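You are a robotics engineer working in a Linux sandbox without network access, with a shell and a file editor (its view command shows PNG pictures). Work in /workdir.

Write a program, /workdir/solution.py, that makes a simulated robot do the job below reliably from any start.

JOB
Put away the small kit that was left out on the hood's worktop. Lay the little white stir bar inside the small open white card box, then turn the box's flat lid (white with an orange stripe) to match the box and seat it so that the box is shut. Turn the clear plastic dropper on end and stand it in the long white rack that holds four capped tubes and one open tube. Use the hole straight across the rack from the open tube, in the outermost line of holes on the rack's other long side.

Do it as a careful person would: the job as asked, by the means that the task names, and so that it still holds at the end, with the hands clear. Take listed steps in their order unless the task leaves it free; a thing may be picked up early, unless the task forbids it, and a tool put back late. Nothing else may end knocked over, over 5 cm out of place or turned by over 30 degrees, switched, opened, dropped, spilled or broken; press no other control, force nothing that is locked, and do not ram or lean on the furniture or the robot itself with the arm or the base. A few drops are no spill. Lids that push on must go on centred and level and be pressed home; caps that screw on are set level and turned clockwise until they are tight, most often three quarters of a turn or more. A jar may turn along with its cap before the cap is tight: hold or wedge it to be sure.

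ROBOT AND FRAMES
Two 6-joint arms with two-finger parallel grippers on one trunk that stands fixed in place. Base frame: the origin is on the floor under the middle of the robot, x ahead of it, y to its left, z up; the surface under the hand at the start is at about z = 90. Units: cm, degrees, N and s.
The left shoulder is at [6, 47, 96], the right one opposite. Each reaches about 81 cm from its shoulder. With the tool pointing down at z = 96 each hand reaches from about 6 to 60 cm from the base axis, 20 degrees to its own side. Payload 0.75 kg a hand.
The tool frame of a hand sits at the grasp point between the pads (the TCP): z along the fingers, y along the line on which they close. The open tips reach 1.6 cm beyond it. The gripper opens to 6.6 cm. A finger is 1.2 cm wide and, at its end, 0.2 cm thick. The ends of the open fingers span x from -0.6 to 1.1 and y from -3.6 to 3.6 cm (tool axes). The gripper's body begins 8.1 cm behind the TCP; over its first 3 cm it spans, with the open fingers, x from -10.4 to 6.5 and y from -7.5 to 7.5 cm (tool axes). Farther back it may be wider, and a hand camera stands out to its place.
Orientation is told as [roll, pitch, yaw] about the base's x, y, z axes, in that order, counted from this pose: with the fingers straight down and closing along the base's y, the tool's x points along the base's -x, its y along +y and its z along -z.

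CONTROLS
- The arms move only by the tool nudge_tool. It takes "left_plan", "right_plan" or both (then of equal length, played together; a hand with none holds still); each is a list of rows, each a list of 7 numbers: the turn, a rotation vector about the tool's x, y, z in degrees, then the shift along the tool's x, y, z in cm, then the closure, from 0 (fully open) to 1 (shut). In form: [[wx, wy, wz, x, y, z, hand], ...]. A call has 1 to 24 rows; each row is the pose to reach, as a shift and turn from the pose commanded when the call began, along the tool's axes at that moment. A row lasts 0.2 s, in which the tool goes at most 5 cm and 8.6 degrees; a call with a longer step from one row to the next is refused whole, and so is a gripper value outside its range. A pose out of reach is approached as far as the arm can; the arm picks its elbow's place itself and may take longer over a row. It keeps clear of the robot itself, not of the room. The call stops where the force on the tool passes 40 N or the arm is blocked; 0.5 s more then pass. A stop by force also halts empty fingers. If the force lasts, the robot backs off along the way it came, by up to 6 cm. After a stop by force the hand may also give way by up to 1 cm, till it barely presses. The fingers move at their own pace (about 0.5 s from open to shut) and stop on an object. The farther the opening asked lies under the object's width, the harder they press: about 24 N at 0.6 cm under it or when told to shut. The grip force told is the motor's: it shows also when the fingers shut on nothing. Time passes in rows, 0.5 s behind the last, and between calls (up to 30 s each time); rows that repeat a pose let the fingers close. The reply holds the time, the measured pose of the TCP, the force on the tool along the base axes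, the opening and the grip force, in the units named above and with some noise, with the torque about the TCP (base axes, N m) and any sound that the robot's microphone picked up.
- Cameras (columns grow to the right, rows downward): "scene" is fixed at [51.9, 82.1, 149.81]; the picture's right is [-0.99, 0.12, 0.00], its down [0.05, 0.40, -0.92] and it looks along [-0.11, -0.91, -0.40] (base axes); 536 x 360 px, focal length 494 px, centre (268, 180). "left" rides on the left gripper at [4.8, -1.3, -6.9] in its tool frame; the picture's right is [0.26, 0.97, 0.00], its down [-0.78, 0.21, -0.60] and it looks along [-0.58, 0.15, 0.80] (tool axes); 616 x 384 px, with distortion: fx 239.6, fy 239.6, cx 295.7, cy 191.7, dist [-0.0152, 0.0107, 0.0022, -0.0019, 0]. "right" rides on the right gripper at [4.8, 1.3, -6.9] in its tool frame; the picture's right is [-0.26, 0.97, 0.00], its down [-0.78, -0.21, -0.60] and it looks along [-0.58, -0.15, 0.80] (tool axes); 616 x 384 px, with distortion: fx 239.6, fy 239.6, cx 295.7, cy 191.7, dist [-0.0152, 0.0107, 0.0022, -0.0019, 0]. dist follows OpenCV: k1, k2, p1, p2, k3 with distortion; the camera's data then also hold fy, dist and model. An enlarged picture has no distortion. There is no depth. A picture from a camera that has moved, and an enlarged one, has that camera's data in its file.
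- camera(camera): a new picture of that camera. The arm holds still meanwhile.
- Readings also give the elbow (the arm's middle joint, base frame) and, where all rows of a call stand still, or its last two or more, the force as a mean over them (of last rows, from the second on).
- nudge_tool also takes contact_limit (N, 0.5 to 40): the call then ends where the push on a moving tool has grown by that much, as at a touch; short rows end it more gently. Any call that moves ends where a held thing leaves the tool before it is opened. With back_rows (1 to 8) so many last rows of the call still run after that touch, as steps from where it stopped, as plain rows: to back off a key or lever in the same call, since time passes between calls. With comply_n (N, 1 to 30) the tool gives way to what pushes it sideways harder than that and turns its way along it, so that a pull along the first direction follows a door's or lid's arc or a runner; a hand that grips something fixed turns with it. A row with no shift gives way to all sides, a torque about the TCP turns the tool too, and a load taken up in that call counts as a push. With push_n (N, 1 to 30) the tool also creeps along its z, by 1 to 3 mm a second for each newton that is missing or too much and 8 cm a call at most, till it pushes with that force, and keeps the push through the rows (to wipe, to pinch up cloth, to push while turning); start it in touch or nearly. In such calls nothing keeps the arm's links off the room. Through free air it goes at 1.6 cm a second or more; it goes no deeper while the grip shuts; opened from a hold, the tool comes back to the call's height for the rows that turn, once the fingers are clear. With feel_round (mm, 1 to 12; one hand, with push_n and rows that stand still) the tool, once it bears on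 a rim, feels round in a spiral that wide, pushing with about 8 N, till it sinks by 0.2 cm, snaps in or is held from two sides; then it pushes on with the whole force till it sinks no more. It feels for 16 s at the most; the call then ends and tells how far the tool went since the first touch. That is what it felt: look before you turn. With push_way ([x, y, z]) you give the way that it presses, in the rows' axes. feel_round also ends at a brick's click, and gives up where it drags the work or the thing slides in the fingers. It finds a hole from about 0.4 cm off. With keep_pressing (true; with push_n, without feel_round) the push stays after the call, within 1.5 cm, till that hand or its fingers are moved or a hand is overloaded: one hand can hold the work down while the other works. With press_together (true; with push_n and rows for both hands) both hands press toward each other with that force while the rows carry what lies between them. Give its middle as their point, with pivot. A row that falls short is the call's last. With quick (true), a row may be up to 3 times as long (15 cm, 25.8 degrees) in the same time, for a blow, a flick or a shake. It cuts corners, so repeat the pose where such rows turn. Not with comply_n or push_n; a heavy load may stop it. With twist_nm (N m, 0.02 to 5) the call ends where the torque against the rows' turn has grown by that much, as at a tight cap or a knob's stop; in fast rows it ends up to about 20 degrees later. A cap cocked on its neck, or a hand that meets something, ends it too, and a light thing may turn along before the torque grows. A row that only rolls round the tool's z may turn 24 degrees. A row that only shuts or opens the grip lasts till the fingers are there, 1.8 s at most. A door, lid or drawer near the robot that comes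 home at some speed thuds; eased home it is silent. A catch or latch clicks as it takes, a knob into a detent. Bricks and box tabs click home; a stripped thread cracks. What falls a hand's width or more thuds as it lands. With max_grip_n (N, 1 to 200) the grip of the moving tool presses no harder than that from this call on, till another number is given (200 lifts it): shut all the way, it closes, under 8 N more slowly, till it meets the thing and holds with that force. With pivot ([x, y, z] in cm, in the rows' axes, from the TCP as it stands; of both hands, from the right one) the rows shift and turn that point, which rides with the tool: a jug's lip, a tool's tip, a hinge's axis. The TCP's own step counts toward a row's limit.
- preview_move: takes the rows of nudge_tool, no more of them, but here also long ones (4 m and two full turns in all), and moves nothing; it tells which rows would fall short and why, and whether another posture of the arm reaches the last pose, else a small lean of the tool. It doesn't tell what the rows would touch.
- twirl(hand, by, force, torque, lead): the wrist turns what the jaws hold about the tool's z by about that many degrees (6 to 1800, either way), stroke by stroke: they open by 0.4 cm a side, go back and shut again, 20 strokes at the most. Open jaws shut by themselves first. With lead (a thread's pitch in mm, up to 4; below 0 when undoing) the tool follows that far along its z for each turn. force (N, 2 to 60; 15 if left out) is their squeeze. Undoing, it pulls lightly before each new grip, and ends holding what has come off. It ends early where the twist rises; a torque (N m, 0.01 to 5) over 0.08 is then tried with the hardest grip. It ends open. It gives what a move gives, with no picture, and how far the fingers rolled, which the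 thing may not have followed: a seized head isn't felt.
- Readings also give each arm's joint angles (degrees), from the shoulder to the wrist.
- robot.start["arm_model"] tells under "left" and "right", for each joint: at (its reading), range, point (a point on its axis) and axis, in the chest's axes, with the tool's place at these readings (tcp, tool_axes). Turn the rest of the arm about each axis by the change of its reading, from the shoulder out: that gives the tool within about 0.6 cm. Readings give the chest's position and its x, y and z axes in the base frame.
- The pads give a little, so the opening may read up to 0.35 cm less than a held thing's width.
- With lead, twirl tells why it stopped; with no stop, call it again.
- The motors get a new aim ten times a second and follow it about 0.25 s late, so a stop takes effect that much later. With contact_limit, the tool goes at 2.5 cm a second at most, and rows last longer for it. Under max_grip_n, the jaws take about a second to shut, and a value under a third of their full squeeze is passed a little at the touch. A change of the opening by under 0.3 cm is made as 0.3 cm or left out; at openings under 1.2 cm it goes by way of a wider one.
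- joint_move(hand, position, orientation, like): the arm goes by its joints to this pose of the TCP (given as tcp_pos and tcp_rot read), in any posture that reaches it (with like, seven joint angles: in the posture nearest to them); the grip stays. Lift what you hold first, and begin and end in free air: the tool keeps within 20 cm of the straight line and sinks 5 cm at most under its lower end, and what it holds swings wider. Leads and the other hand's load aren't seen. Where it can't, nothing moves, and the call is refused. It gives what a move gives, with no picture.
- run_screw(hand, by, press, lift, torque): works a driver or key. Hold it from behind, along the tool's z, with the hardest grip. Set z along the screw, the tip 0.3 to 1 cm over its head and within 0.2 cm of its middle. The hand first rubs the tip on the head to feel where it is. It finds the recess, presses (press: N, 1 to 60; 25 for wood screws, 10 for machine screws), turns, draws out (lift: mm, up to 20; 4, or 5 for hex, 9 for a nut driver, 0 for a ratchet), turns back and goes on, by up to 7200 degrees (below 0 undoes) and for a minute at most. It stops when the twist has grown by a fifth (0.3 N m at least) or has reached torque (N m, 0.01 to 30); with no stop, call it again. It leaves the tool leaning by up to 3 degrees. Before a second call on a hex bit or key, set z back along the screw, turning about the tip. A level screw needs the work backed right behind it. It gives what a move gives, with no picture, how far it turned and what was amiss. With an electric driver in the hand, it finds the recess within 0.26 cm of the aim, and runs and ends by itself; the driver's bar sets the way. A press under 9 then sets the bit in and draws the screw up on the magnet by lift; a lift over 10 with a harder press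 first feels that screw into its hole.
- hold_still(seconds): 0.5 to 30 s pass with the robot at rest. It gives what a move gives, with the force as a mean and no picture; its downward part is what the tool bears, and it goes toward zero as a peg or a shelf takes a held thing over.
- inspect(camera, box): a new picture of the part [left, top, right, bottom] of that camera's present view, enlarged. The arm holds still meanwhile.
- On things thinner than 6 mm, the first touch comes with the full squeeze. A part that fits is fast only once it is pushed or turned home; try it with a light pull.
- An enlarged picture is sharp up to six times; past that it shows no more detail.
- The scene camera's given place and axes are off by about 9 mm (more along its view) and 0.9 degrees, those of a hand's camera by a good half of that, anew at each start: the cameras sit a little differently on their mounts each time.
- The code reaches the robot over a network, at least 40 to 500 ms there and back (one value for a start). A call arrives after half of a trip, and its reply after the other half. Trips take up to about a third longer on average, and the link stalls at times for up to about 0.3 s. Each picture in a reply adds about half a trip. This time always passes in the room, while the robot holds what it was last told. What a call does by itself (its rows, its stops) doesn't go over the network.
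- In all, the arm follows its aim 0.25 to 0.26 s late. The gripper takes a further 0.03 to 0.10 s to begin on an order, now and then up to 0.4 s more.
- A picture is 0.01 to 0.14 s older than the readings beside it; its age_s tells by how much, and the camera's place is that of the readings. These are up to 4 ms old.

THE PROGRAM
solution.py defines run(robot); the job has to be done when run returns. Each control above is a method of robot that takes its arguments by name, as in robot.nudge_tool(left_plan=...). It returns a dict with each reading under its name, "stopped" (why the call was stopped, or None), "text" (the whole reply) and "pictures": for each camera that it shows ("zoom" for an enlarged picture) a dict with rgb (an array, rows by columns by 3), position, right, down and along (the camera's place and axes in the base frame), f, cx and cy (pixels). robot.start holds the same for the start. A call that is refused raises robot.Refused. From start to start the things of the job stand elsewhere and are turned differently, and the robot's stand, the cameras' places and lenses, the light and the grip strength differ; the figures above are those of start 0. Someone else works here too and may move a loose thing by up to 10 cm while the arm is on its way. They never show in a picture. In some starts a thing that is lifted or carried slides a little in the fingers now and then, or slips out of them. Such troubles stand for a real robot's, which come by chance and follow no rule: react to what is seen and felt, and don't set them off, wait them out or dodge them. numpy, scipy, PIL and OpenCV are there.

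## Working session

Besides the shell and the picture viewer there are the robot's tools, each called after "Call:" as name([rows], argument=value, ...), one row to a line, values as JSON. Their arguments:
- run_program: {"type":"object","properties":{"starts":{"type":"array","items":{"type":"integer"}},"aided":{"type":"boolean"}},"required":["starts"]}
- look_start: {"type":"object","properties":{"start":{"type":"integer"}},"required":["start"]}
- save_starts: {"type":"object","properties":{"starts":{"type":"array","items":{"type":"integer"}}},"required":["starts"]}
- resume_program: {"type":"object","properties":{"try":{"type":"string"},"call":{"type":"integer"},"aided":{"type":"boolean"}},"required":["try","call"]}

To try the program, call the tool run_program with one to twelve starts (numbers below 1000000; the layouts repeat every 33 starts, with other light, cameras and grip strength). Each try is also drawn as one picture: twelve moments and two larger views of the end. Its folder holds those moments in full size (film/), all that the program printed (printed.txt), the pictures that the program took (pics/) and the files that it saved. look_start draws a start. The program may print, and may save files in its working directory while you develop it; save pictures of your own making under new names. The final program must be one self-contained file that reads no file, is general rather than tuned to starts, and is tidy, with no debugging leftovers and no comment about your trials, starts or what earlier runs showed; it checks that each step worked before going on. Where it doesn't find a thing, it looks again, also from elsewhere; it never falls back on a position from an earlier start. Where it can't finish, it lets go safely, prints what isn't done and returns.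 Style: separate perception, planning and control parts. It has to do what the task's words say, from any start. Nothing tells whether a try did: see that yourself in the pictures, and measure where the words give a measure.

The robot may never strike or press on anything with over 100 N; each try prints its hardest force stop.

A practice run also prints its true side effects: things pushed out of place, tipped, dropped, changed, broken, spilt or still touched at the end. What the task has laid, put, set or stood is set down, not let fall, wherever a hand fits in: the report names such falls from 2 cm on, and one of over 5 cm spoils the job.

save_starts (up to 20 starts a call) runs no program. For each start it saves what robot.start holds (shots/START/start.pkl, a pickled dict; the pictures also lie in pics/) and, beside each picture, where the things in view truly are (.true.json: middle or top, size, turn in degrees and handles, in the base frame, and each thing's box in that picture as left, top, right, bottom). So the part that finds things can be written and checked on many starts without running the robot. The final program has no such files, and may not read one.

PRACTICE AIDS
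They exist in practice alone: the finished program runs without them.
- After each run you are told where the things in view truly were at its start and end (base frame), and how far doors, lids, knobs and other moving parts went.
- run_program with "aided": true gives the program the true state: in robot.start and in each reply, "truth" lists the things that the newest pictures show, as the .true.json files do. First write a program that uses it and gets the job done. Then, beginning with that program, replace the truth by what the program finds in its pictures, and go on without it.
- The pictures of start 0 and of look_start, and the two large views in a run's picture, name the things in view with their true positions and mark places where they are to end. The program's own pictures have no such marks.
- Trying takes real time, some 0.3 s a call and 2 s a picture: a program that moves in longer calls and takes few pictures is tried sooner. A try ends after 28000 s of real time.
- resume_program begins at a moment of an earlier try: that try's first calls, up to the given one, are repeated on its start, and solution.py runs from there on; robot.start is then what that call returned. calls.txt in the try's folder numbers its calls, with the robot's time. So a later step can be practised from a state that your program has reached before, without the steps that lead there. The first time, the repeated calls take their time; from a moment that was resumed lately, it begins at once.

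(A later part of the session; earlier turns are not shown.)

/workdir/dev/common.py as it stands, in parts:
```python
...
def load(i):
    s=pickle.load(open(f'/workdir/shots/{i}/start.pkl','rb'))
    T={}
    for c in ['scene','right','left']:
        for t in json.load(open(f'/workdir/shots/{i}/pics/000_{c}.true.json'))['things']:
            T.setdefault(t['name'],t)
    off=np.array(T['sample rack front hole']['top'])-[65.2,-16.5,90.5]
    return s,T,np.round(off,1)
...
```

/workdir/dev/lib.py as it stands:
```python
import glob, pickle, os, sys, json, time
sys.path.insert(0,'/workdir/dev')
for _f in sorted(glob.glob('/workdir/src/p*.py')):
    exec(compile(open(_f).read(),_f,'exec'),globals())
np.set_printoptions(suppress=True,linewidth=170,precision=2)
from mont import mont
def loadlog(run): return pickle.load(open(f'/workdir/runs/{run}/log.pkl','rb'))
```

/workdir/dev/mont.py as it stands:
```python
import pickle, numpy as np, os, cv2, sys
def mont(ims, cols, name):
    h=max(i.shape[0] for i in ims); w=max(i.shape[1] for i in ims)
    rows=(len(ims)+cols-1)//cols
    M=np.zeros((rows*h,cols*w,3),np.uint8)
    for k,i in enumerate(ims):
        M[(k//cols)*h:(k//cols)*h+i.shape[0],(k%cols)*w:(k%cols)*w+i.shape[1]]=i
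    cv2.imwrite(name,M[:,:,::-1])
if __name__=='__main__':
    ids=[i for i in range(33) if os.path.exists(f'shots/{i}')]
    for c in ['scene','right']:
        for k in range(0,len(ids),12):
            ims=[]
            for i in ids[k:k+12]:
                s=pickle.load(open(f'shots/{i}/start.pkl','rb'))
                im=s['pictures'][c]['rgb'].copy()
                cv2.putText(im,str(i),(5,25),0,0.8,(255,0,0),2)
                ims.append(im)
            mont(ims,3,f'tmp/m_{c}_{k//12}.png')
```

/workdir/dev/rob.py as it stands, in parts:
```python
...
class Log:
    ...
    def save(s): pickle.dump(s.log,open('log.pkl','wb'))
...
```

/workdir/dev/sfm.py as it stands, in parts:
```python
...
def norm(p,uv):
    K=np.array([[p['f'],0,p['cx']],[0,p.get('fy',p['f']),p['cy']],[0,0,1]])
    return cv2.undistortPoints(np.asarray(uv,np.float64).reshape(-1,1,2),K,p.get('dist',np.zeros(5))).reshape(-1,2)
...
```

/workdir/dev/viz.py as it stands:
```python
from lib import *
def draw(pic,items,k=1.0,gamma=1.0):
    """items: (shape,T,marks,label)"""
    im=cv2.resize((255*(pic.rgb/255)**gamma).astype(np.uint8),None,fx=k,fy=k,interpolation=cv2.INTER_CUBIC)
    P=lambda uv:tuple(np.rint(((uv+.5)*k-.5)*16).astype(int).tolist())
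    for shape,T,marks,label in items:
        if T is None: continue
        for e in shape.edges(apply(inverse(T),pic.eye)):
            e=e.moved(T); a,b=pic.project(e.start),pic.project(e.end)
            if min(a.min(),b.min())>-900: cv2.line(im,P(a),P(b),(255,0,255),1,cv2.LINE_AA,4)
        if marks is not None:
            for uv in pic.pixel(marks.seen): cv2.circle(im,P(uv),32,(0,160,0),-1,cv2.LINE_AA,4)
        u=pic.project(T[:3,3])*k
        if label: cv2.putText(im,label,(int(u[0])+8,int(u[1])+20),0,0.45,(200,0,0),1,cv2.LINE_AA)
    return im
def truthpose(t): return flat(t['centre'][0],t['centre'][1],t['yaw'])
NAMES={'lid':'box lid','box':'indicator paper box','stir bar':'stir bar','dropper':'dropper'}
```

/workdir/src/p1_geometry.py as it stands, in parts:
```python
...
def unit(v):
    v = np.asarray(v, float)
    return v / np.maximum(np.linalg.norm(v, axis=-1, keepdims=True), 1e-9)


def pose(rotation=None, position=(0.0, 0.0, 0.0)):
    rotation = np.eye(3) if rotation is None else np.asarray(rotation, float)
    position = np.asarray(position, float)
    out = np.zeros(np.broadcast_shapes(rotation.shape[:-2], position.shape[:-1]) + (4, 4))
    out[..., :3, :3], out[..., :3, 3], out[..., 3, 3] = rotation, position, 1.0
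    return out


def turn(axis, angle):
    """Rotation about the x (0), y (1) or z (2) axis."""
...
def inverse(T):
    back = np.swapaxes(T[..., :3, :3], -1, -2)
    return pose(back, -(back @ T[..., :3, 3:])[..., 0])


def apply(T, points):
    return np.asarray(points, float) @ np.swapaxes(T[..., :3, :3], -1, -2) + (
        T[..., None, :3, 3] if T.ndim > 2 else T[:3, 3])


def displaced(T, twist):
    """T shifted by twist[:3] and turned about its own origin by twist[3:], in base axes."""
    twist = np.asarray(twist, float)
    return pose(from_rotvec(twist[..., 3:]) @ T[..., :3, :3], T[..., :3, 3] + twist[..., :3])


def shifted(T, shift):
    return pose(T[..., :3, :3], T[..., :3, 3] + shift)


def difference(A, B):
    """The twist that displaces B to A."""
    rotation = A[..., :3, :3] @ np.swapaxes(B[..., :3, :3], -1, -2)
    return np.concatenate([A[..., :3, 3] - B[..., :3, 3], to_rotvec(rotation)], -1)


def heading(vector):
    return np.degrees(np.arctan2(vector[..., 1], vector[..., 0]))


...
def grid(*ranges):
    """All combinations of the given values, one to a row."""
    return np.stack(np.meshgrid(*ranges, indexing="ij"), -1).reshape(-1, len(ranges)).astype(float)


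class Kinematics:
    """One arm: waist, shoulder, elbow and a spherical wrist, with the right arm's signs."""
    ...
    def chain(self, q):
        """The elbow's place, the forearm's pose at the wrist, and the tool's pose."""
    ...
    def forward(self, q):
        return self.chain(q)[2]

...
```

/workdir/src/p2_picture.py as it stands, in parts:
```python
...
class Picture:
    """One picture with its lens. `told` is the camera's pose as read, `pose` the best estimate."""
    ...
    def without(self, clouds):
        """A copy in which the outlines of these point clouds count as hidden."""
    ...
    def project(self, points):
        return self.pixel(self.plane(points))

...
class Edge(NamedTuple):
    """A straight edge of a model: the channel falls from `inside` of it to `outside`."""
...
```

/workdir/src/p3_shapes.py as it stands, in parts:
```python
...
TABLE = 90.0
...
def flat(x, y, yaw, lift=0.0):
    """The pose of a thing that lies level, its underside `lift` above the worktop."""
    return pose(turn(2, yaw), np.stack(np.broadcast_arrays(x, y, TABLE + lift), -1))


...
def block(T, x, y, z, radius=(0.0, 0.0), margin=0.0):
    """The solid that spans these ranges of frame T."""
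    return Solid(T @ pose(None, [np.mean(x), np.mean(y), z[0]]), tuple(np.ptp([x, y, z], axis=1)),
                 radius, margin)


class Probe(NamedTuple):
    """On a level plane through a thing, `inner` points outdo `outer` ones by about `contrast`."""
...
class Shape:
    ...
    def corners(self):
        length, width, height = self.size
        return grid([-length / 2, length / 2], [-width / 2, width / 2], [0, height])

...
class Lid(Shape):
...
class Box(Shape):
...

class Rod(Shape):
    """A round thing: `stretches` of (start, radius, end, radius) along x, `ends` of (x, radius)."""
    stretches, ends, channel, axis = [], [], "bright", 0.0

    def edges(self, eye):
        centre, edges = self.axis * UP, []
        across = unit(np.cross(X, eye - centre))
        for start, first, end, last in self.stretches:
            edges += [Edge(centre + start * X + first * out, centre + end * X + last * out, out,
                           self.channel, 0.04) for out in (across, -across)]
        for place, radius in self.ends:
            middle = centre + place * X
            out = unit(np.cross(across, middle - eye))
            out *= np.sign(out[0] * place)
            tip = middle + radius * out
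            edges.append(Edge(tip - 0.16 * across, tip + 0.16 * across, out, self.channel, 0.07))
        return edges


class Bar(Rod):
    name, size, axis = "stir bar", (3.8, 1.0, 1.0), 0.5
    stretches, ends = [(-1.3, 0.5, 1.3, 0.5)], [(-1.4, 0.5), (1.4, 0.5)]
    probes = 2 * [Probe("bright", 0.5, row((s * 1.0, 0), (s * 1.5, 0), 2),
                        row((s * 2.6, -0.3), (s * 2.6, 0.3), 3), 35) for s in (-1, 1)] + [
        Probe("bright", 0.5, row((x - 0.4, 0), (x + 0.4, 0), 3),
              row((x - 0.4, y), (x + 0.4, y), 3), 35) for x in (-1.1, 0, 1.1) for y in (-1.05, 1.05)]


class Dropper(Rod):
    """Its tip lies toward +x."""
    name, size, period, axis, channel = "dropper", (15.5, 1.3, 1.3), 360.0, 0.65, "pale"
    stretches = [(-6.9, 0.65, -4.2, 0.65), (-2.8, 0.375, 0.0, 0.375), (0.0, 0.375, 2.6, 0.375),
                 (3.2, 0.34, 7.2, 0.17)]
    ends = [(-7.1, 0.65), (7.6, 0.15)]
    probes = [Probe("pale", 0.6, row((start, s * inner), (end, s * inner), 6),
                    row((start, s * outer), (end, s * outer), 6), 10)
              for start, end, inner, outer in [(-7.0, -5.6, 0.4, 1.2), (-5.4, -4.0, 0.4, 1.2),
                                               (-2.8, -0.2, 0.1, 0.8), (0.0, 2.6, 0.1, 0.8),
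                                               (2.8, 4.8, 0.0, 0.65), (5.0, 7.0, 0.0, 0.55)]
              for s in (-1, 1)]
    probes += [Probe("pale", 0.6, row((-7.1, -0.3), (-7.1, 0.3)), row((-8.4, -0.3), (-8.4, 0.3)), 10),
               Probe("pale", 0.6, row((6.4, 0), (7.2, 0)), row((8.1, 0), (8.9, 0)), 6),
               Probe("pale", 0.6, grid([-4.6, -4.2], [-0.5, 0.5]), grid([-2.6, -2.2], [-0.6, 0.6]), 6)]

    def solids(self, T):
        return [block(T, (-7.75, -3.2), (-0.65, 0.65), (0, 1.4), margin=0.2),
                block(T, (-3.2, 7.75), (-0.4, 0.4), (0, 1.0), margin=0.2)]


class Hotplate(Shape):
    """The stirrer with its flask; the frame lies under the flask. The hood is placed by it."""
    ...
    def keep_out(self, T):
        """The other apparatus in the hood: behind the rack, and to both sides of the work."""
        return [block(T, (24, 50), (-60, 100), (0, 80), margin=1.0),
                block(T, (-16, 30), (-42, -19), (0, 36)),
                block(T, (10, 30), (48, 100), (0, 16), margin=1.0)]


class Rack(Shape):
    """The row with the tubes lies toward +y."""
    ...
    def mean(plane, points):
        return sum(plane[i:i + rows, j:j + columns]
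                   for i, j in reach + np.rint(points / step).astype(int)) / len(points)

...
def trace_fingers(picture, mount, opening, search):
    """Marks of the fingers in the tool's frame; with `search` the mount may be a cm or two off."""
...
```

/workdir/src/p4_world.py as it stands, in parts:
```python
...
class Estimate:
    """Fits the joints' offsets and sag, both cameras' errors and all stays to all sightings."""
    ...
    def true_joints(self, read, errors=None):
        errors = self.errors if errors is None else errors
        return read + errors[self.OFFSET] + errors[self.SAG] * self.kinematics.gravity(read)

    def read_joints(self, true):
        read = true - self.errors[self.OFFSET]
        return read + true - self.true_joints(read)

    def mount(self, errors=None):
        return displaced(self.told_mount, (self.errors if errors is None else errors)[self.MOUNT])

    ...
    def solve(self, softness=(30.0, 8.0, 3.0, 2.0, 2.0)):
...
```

View /workdir/tmp/a.png

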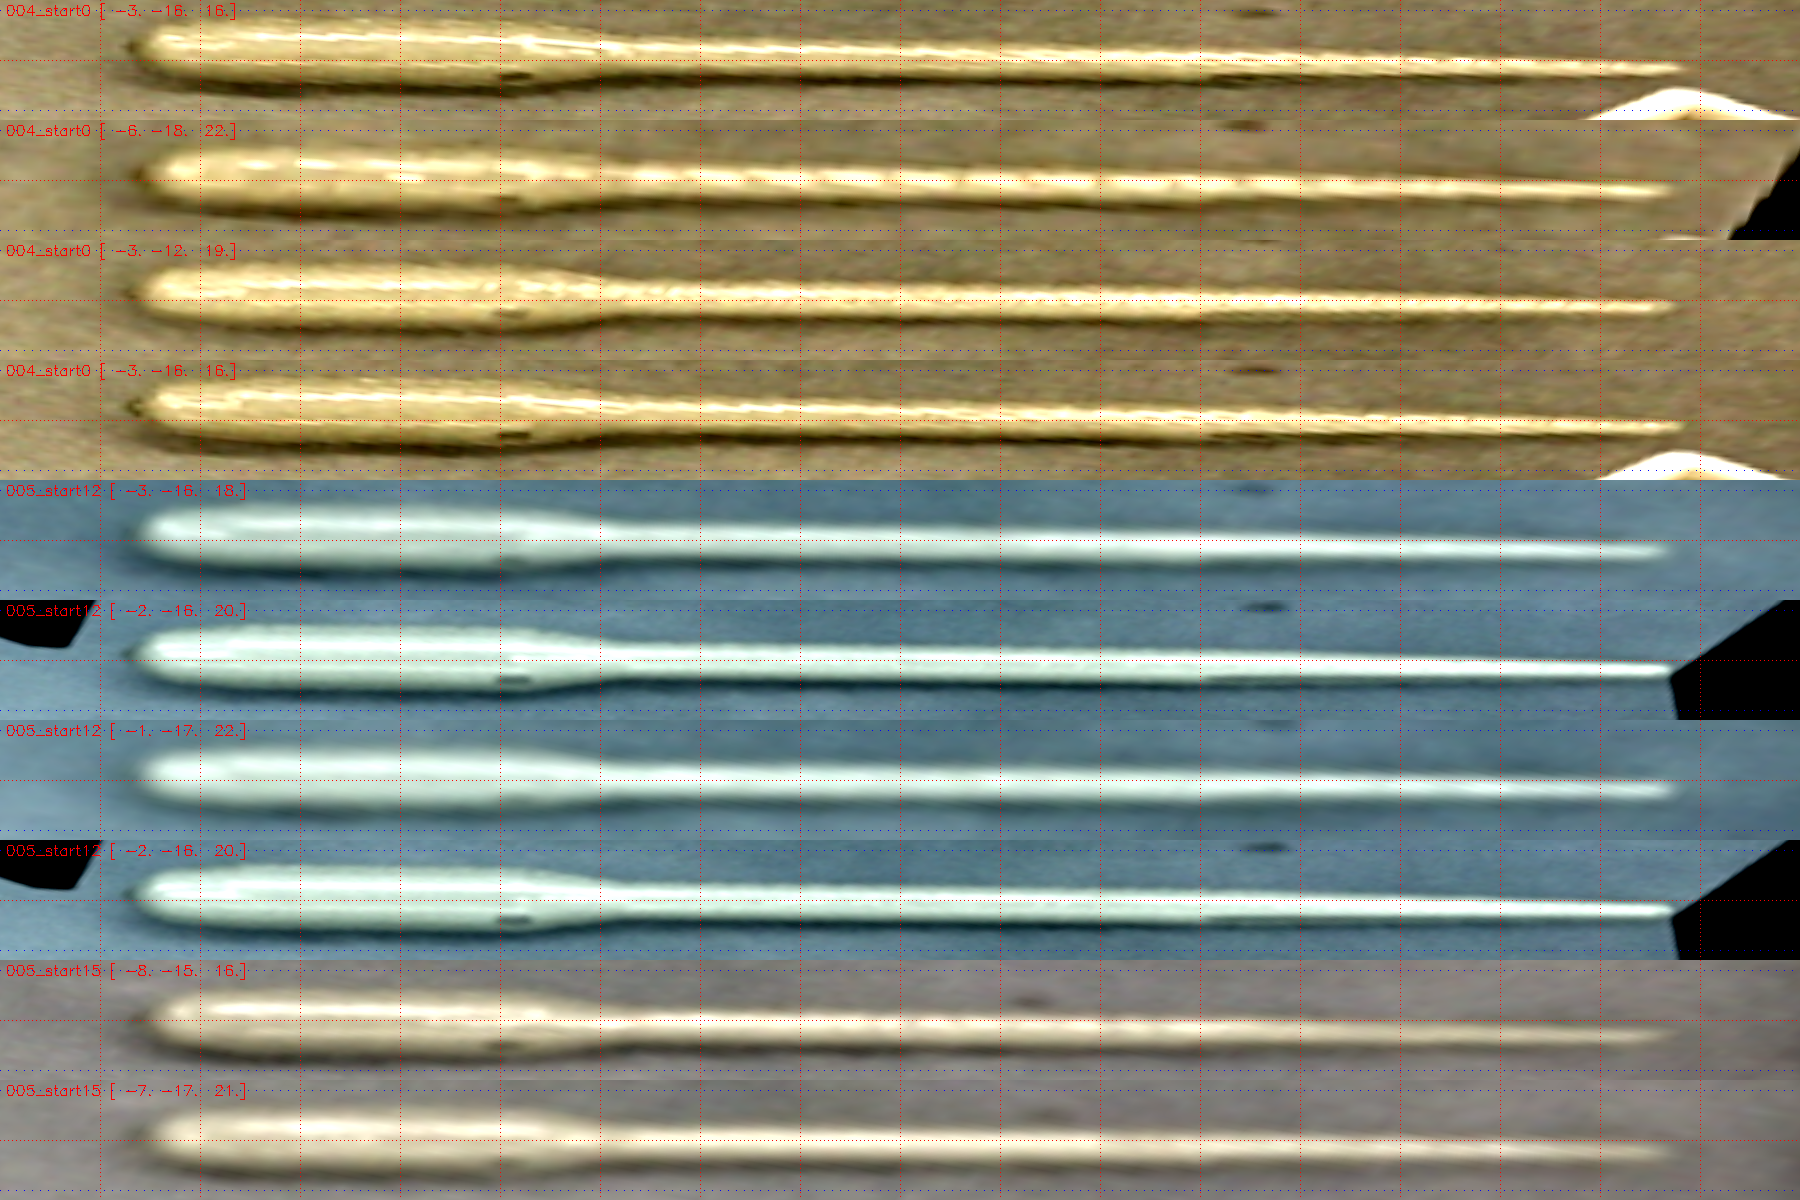

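```bash
cd /workdir; python3 - <<'E'
p='src/p3_shapes.py'; s=open(p).read()
a=s.index('class Rod(Shape):'); b=s.index('class Bar(Rod):')
s=s[:a]+'''class Rod(Shape):
    """A round thing about the x of its `axis` frame, with straight stretches and round ends."""
    axis, channel, stretches, ends = np.eye(4), "bright", [], []

    def edges(self, eye):
        eye, edges = apply(inverse(self.axis), eye), []
        across = unit(np.cross(X, eye))
        for start, first, end, last in self.stretches:
            edges += [Edge(start * X + first * out, end * X + last * out, out, self.channel, 0.04)
                      for out in (across, -across)]
        for place, radius in self.ends:
            out = unit(np.cross(across, place * X - eye))
            out *= np.sign(out[0] * place)
            tip = place * X + radius * out
            edges.append(Edge(tip - 0.16 * across, tip + 0.16 * across, out, self.channel, 0.07))
        return [edge.moved(self.axis) for edge in edges]


'''+s[b:]
s=s.replace('''name, size, axis = "stir bar", (3.8, 1.0, 1.0), 0.5''','''name, size, axis = "stir bar", (3.8, 1.0, 1.0), pose(None, 0.5 * UP)''')
s=s.replace('''    name, size, period, axis, channel = "dropper", (15.5, 1.3, 1.3), 360.0, 0.65, "pale"
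    stretches = [(-6.9, 0.65, -4.2, 0.65), (-2.8, 0.375, 0.0, 0.375), (0.0, 0.375, 2.6, 0.375),
                 (3.2, 0.34, 7.2, 0.17)]
    ends = [(-7.1, 0.65), (7.6, 0.15)]
''','''    name, size, period, channel = "dropper", (15.5, 1.3, 1.3), 360.0, "pale"
    axis = pose(turn(1, 1.7), 0.53 * UP)
    stretches = [(-6.6, 0.64, -4.2, 0.64), (-2.6, 0.36, 0.0, 0.34), (0.0, 0.34, 2.6, 0.28),
                 (2.6, 0.28, 5.0, 0.21), (5.0, 0.21, 7.4, 0.15)]
    ends = [(-7.1, 0.6), (7.55, 0.15)]
''')
s=s.replace('Probe("pale", 0.6,','Probe("pale", 0.55,')
open(p,'w').write(s)
E
cat > src/p5_planning.py <<'E'
# ----------------------------------------------------------------------------------------------
# Planning: free space, ways through it, and the choice of looks, grips and places
# ----------------------------------------------------------------------------------------------

FULL_OPENING = 6.6
DOWN = np.diag([-1.0, 1.0, -1.0])
TIPS = np.array([0.3, 0.0, 1.6])
SWING = np.array([0.9, 0.9, 0.6, 0.25, 0.35, 0.15])     # cm of travel to a degree of each joint

# Balls (x, y, z, radius) round the gripper's rail, its two cameras and the wrist.
PALM = np.array([(0, y, -10.0, 2.3) for y in (-5.6, -2.8, 0, 2.8, 5.6)]
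                + [(-8.1, 0, -10.4, 3.0), (-4.5, 0, -11.5, 2.2), (5.2, 1.4, -8, 1.6),
                   (5.2, -1.4, -8, 1.6), (3.2, 0, -9.8, 2.0)]
                + [(0, 0, z, 3.5) for z in (-13.5, -17, -20)])


def finger(opening, side):
    """Points on the four long edges of one finger."""
    z = np.array([1.6, 1.1, 0.6, 0.1, -0.4, -1.0, -1.8, -2.7, -3.7, -5.0, -6.5])
    back, front, thick = (np.interp(z, [-6.5, -3.7, -1.0, 1.6], values) for values in
                          ([-2.4, -2.1, -1.1, -0.2], [2.4, 1.9, 1.35, 0.8], [3.3, 2.5, 1.35, 0.2]))
    return np.concatenate([np.c_[x, side * (opening / 2 + y), z]
                           for x in (back, front) for y in (0 * z, thick)])


class Space:
    """Where one arm may be, given the solids, the gripper's opening and the points of a load."""

    def __init__(self, kinematics, solids, opening=FULL_OPENING, load=np.zeros((0, 3))):
        self.kinematics, self.solids = kinematics, solids
        self.outlines = [finger(opening, -1), finger(opening, 1), load]
        points = np.concatenate(self.outlines)
        self.balls = np.r_[PALM, np.c_[points, np.zeros(len(points))]]

    def clearance(self, q):
        """The gap between the arm and the nearest solid or the worktop, for each posture."""
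        elbow, fore, tool = self.kinematics.chain(q)
        links = [(fore[:, :3, 3], elbow, 3.3), (elbow, self.kinematics.shoulder + 0 * elbow, 3.8)]
        points = np.concatenate([apply(tool, self.balls[:, :3])] + [
            np.linspace(start, end, 9, endpoint=False, axis=1) for start, end, _ in links], 1)
        radii = np.r_[self.balls[:, 3], np.repeat([radius for *_, radius in links], 9)]
        gap = (points[..., 2] - TABLE - np.where(radii > 0, radii + 0.8, -0.6)).min(1)
        for solid in self.solids:
            gap = np.minimum(gap, (solid.distance(points) - radii).min(1))
        return gap

    def strain(self, q):
        """How near postures are to a limit or a singularity; infinite if too near."""
        bend = q[..., 2] - self.kinematics.crank
        room = np.stack([(bend - 20) / 18, (q[..., 4] - 15) / 15, (121 - q[..., 4]) / 10,
                         (155 - abs(q[..., 3])) / 45, (166 - abs(q[..., 5])) / 20,
                         (66 - q[..., 1]) / 8, (150 - q[..., 2]) / 15], -1)
        cost = (np.maximum(1 - room, 0) ** 2) @ [3.0, 1.5, 1.0, 1.0, 1.0, 1.0, 1.0]
        return np.where((room > 0).all(-1), cost, np.inf)

    def rank(self, tools, backs, costs, near, count=1):
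        """The cheapest tool poses that can be reached in a line from `backs` behind them."""
        backs = np.broadcast_to(backs, (len(tools), 3))
        q = self.kinematics.solve(shifted(tools[:, None], [[0], [0.2], [0.5], [1]] * backs[:, None]))
        costs = (costs + self.strain(q).max(1) + 0.003 * (abs(q[:, -1] - near) @ SWING)
                 + np.where(abs(np.diff(q, axis=1)).max((1, 2)) < 30, 0, np.inf))
        order = [i for i in np.argsort(costs) if np.isfinite(costs[i])]
        found = []
        for first in range(0, len(order), 100):
            batch = order[first:first + 100]
            if len(found) >= count and costs[batch[0]] > found[count - 1][0]:
                break
            gap = self.clearance(q[batch].reshape(-1, 6)).reshape(len(batch), -1).min(1)
            found += [(costs[i] + 4 * max(0.5 - g, 0) ** 2, i) for i, g in zip(batch, gap) if g > 0]
            found.sort()
        return found[:count]

    def route(self, start, goal):
        """Postures from start to goal with free straight moves between them, or None."""
        rng = np.random.default_rng(0)
        ends = np.array([start, goal])
        tools = self.kinematics.forward(ends)
        raised = self.kinematics.solve(np.concatenate(
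            [shifted(tools, d * way) for d in (3, 7, 12) for way in (UP, -tools[:, :3, 2])]))
        mixed = start + rng.uniform(-0.1, 1.1, (400, 6)) * (goal - start)
        mixed += rng.uniform(0.1, 1, (400, 1)) * rng.normal([0, -18, 18, 0, 0, 0],
                                                            [12, 14, 18, 20, 18, 30], (400, 6))
        nodes = np.r_[raised, mixed]
        nodes = nodes[np.isfinite(self.strain(nodes))]
        nodes = np.r_[ends, nodes[self.clearance(nodes) > 1.5]]
        lengths = np.linalg.norm((nodes[:, None] - nodes) * SWING, axis=2) + 3.0
        tight = self.clearance(ends)
        places = tools[:, :3, 3]

        def free(a, b):
            q = np.linspace(nodes[a], nodes[b], 2 + int(abs(nodes[a] - nodes[b]) @ SWING))
            away = np.linalg.norm(self.kinematics.forward(q)[:, None, :3, 3] - places, axis=2)
            needed = np.minimum(1.2, (tight - 0.3 + 0.2 * away).min(1))
            return (self.clearance(q) > needed).all()

        checked = set()
        for _ in range(1500):
            distance, before = dijkstra(lengths, indices=0, return_predecessors=True)
            if not np.isfinite(distance[1]):
                break
            way = [1]
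            while way[0] != 0:
                way.insert(0, before[way[0]])
            for a, b in zip(way, way[1:]):
                if (a, b) not in checked and not free(a, b):
                    lengths[a, b] = lengths[b, a] = np.inf
                    break
                checked.add((a, b))
            else:
                return nodes[way]
        return None


def clear_view(picture, mount, space):
    """A function that tells which points, given in the tool's frame, the hand camera can see."""
    lens = copy.copy(picture)
    lens.pose, lens.free = mount, np.ones_like(picture.free)
    lens = lens.without(space.outlines)
    lens.free = cv2.erode(lens.free, np.ones((15, 15)), borderValue=0)
    return lens.shows


def plan_look(space, picture, mount, points, near, distance, avoid=()):
    """A posture from which the hand camera sees the points, unlike those to avoid; or None."""
    centre = points.mean(0)
    outward = heading(centre - space.kinematics.shoulder)
    swing, lean, spin, ahead, aside, scale = grid(
        [-30, 0, 30], [0, 12, 24, 36, 48], np.arange(-150, 151, 30), [-0.15, -0.3],
        [-0.6, -0.1, 0.4], [0.8, 1.0, 1.3]).T
    rotation = turn(2, outward + swing) @ turn(1, -lean) @ turn(2, spin) @ DOWN
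    ray = unit(np.c_[ahead, aside, np.ones_like(ahead)])
    target = mount[:3, 3] + distance * scale[:, None] * ray
    tools = pose(rotation, centre - (rotation @ target[..., None])[..., 0])
    hidden = 1 - clear_view(picture, mount, space)(apply(inverse(tools), points)).mean(1)
    eyes = apply(tools, mount[None, :3, 3])[:, 0]
    sight = np.linspace(eyes, centre + 0 * eyes, 10, axis=1)[:, :-2]
    blocked = np.min([s.distance(sight).min(1) + s.margin for s in space.solids], axis=0) < 0.5
    slant = np.degrees(np.arccos(unit(eyes - centre)[:, 2]))
    costs = 10 * hidden + 5 * blocked + (slant / 35) ** 2 + 3 * np.log(scale) ** 2
    q = space.kinematics.solve(tools)
    for other in avoid:
        costs = costs + 1.5 * np.exp(-(np.linalg.norm((q - other)[:, 3:], axis=1) / 40) ** 2)
    found = space.rank(tools, -1.5 * UP, costs, near)
    return q[found[0][1]] if found else None
E
cat > src/p6_control.py <<'E'
# ----------------------------------------------------------------------------------------------
# Control: making a soft arm with friction go where it is meant to
# ----------------------------------------------------------------------------------------------

class Trouble(Exception):
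    """A step did not go as planned."""


def read_pose(reading, side):
    rotation = Rotation.from_euler("xyz", reading[side + "_tcp_rot"], degrees=True).as_matrix()
    return pose(rotation @ DOWN, reading[side + "_tcp_pos"])


class Friction:
    """Learns how far each joint's command must lead it: a middle, plus or minus a dead band."""

    def __init__(self, kinematics):
        self.kinematics = kinematics
        self.state = np.array([0, -0.9, 0.2, 0, -0.2, 0] + [0.15, 1.1, 0.45, 0.3, 0.35, 0.25])
        self.doubt = np.diag(np.array([0.2, 0.5, 0.4, 0.3, 0.3, 0.3]
                                      + [0.1, 0.4, 0.2, 0.15, 0.15, 0.15]) ** 2)

    def lead(self, ways):
        return self.state[:6] + ways * self.state[6:]

    def learn(self, command, before, after, ways):
        moved = after - before
        self.doubt[:6, :6] += np.diag((0.04 + 0.004 * np.minimum(abs(moved), 40)) ** 2)
        surprise = command - after - self.lead(ways)
        told = (ways != 0) & ((moved * ways > 0.3) | (surprise * ways > 0))
        here = self.kinematics.forward(after)
        slope = difference(self.kinematics.forward(after + 0.01 * np.eye(6)), here).T / 0.01
        jitter = np.linalg.pinv(slope) * [0.07, 0.07, 0.07, 0.1, 0.1, 0.1]
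        noise = (jitter @ jitter.T + 0.01 * np.eye(6))[np.ix_(told, told)]
        model = np.c_[np.eye(6), np.diag(ways)][told]
        gain = self.doubt @ model.T @ np.linalg.inv(model @ self.doubt @ model.T + noise)
        self.state = self.state + gain @ np.clip(surprise[told], -1.5, 1.5)
        self.doubt = self.doubt - gain @ model @ self.doubt


class Arm:
    """One arm, moved in true joint angles and true poses as far as the estimate knows them."""

    def __init__(self, robot, estimate):
        self.robot, self.estimate, self.kinematics = robot, estimate, estimate.kinematics
        self.side = self.kinematics.side
        self.friction = Friction(self.kinematics)
        self.reading = robot.start
        self.closure = 0.0
        self.command = read_pose(self.reading, self.side)

    @property
    def read(self):
        told = self.kinematics.joints(self.reading)
        solved = self.kinematics.solve(read_pose(self.reading, self.side), flip=told[4] < 0)
        return solved if (abs(solved - told) < 1.5).all() else told

    @property
    def joints(self):
        return self.estimate.true_joints(self.read)

    @property
    def tool(self):
        return self.kinematics.forward(self.joints)

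    @property
    def opening(self):
        return self.reading[self.side + "_width"]

    def send(self, poses, **options):
        """Play tool poses as rows; Trouble if the robot stops short."""
        for first in range(0, len(poses), 24):
            part = poses[first:first + 24]
            steps = difference(inverse(self.command) @ part, np.eye(4))
            rows = np.c_[steps[:, 3:], steps[:, :3], np.full(len(part), self.closure)].tolist()
            self.reading = self.robot.nudge_tool(**{self.side + "_plan": rows}, **options)
            self.command = part[-1]
            if self.reading["stopped"] or "out of reach" in self.reading["text"]:
                self.command = self.kinematics.forward(self.read + self.friction.lead(0))
                raise Trouble(f"a move was cut short ({self.reading['stopped'] or 'out of reach'})")

    def follow(self, way, pace=2.5, learn=True):
        """Go through these postures, about `pace` cm to a row, leading each joint's friction."""
        before = last = self.read
        ways, postures = np.zeros(6), []
        for goal in self.estimate.read_joints(np.asarray(way)):
            step = difference(*self.kinematics.forward([goal, last]))
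            length = max(np.linalg.norm(step[:3]), 0.4 * np.linalg.norm(step[3:]),
                         0.5 * abs(goal - last) @ SWING)
            ways = np.where(abs(goal - last) > 0.08, np.sign(goal - last), 0.0)
            postures += list(np.linspace(last, goal, 2 + int(length / pace))[1:]
                             + self.friction.lead(ways))
            last = goal
        poses = [self.command]
        for goal in self.kinematics.forward(postures + postures[-1:]):
            step = difference(goal, poses[-1])
            count = 1 + int(max(np.linalg.norm(step[:3]) / 4.5, np.linalg.norm(step[3:]) / 8))
            poses += list(displaced(poses[-1], np.arange(1, count + 1)[:, None] / count * step))
        self.send(np.array(poses[1:]))
        if learn:
            self.friction.learn(postures[-1], before, self.read, ways)

    def line(self, goal, pace=1.0, learn=True):
        """Go straight to a tool pose."""
        step = difference(goal, self.tool)
        count = 1 + int(np.linalg.norm(step[:3]) / 2.5)
        way = self.kinematics.solve(
            displaced(self.tool, np.arange(1, count + 1)[:, None] / count * step))
        if not np.isfinite(way).all() or abs(way[0] - self.joints).max() > 45:
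            raise Trouble("a straight move is out of reach")
        self.follow(way, pace, learn)

    def miss(self, goal, point=TIPS):
        """How far a point of the tool is from its place in the goal pose, and the turn left."""
        return np.r_[apply(goal, point) - apply(self.tool, point), difference(goal, self.tool)[3:]]

    def settle(self, goal, within=0.1, point=TIPS, tries=5):
        """Go to a pose and correct until the point is there, above all sideways."""
        for _ in range(tries):
            self.line(goal)
            miss = self.miss(goal, point)
            if np.linalg.norm(miss[:3] * [1, 1, 0.4]) < within and np.linalg.norm(miss[3:]) < 1.0:
                return

    def grip(self, opening, force=200.0):
        """Move the fingers and wait for them."""
        self.closure = float(np.clip(1 - opening / FULL_OPENING, 0, 1))
        self.send(np.repeat(self.command[None], 5, axis=0), max_grip_n=force)
E
cat > dev/devrun.py <<'E'
from lib import *
from rob import Log
from viz import NAMES, truthpose, draw
def truths(robot):
    return {t['name']:t for t in robot.start['truth']}
E
cat > solution.py <<'E'
import sys; sys.path.insert(0,'/workdir/dev')
from devrun import *
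def run(robot):
    rob=Log(robot)
    try: go(rob)
    finally: rob.save()
def go(rob):
    T=truths(rob); off=np.array(T['sample rack front hole']['top'])-[65.2,-16.5,90.5]
    side='right' if off[1]<30 else 'left'; other='left' if side=='right' else 'right'
    H=flat(49.8+off[0],-36.2+off[1],0); RK=flat(68.1+off[0],-15.7+off[1],-92)
    solids=Hotplate().solids(H)+Hotplate().keep_out(H)+Rack().solids(RK)
    arms={}
    for s in (other,side):
        pic=Picture(rob.start['pictures'][s]); K=Kinematics(rob.start,s)
        E=Estimate(K,inverse(read_pose(rob.start,s))@pic.told,Picture(rob.start['pictures']['scene']).told)
        E.fingers=trace_fingers(pic,E.mount(),6.6,True); E.solve()
        arms[s]=a=Arm(rob,E)
    def travel(a,sp,q):
        t0=time.time(); way=sp.route(a.joints,q); print('route',None if way is None else len(way),q.round(0),'clear',sp.clearance(np.array([a.joints,q])),round(time.time()-t0,1))
        a.follow(way[1:]); print('  miss',a.miss(a.kinematics.forward(q)),a.friction.state)
    a=arms[other]; q=a.joints.copy(); q[1:]=[-45,115,0,110,q[5]]; travel(a,Space(a.kinematics,solids),q)
    a=arms[side]; sp=Space(a.kinematics,solids+[block(H,(-16,12),(7,42),(0,4))]); seen=[]
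    r=rob.joint_move(hand=side,position=a.reading[side+'_tcp_pos'],orientation=a.reading[side+'_tcp_rot'],like=a.reading[side+'_joint angles']); print(r['text']); a.reading=r
    def zoom(pic,pts,pad=12):
        uv=pic.project(pts); lo=uv.min(0)-pad; hi=uv.max(0)+pad; c=(lo+hi)/2; h=np.maximum((hi-lo)/2,[51,32]); h=max(h[0]/616,h[1]/384)*np.array([616,384]); h=np.minimum(h,[308,192]); c=np.clip(c,h,[616,384]-h)
        rob.inspect(camera=side,box=[int(v) for v in np.r_[c-h,c+h]])
    def look(pts,d,zooms=()):
        t0=time.time(); q=plan_look(sp,pic,a.estimate.mount(),pts,a.joints,d,seen); print('plan',round(time.time()-t0,1))
        if q is None: print('no look'); return
        travel(a,sp,q); seen.append(q)
        p=Picture(rob.camera(camera=side)['pictures'][side]); p.pose=a.tool@a.estimate.mount()
        for z in zooms: zoom(p,z)
    for x,y in [((-14,-1),(10,25)),((-14,-1),(25,40)),((-2,11),(25,40)),((-2,11),(10,25))]:
        pts=apply(H,grid(np.linspace(*x,3),np.linspace(*y,3),[0])); look(pts,24,[pts])
    for k in range(2):
        pts=apply(RK,grid([-3,3,10],[-4,4],[5.2,10])); look(pts,20,[pts])
    for sh in (Lid(),Box(),Bar(),Dropper()):
        t=T.get(NAMES[sh.name]); P=truthpose(t) if t else flat(43+off[0],-5+off[1],-90)
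        pts=apply(P,sh.corners()); look(pts,17,[pts])
    g=a.tool
    for k in range(10):
        g=shifted(g,[[0,0,-1],[0,0,1],[.3,0,0],[0,.3,0],[0,0,-.3],[-.3,0,0],[0,0,.5],[0,0,0],[0,0,0],[0,0,-1]][k]); out=[]
        for j in range(3): a.line(g); out.append(a.miss(g)[:3])
        print(*out,a.friction.state)
E
```

```text
(no output)
```

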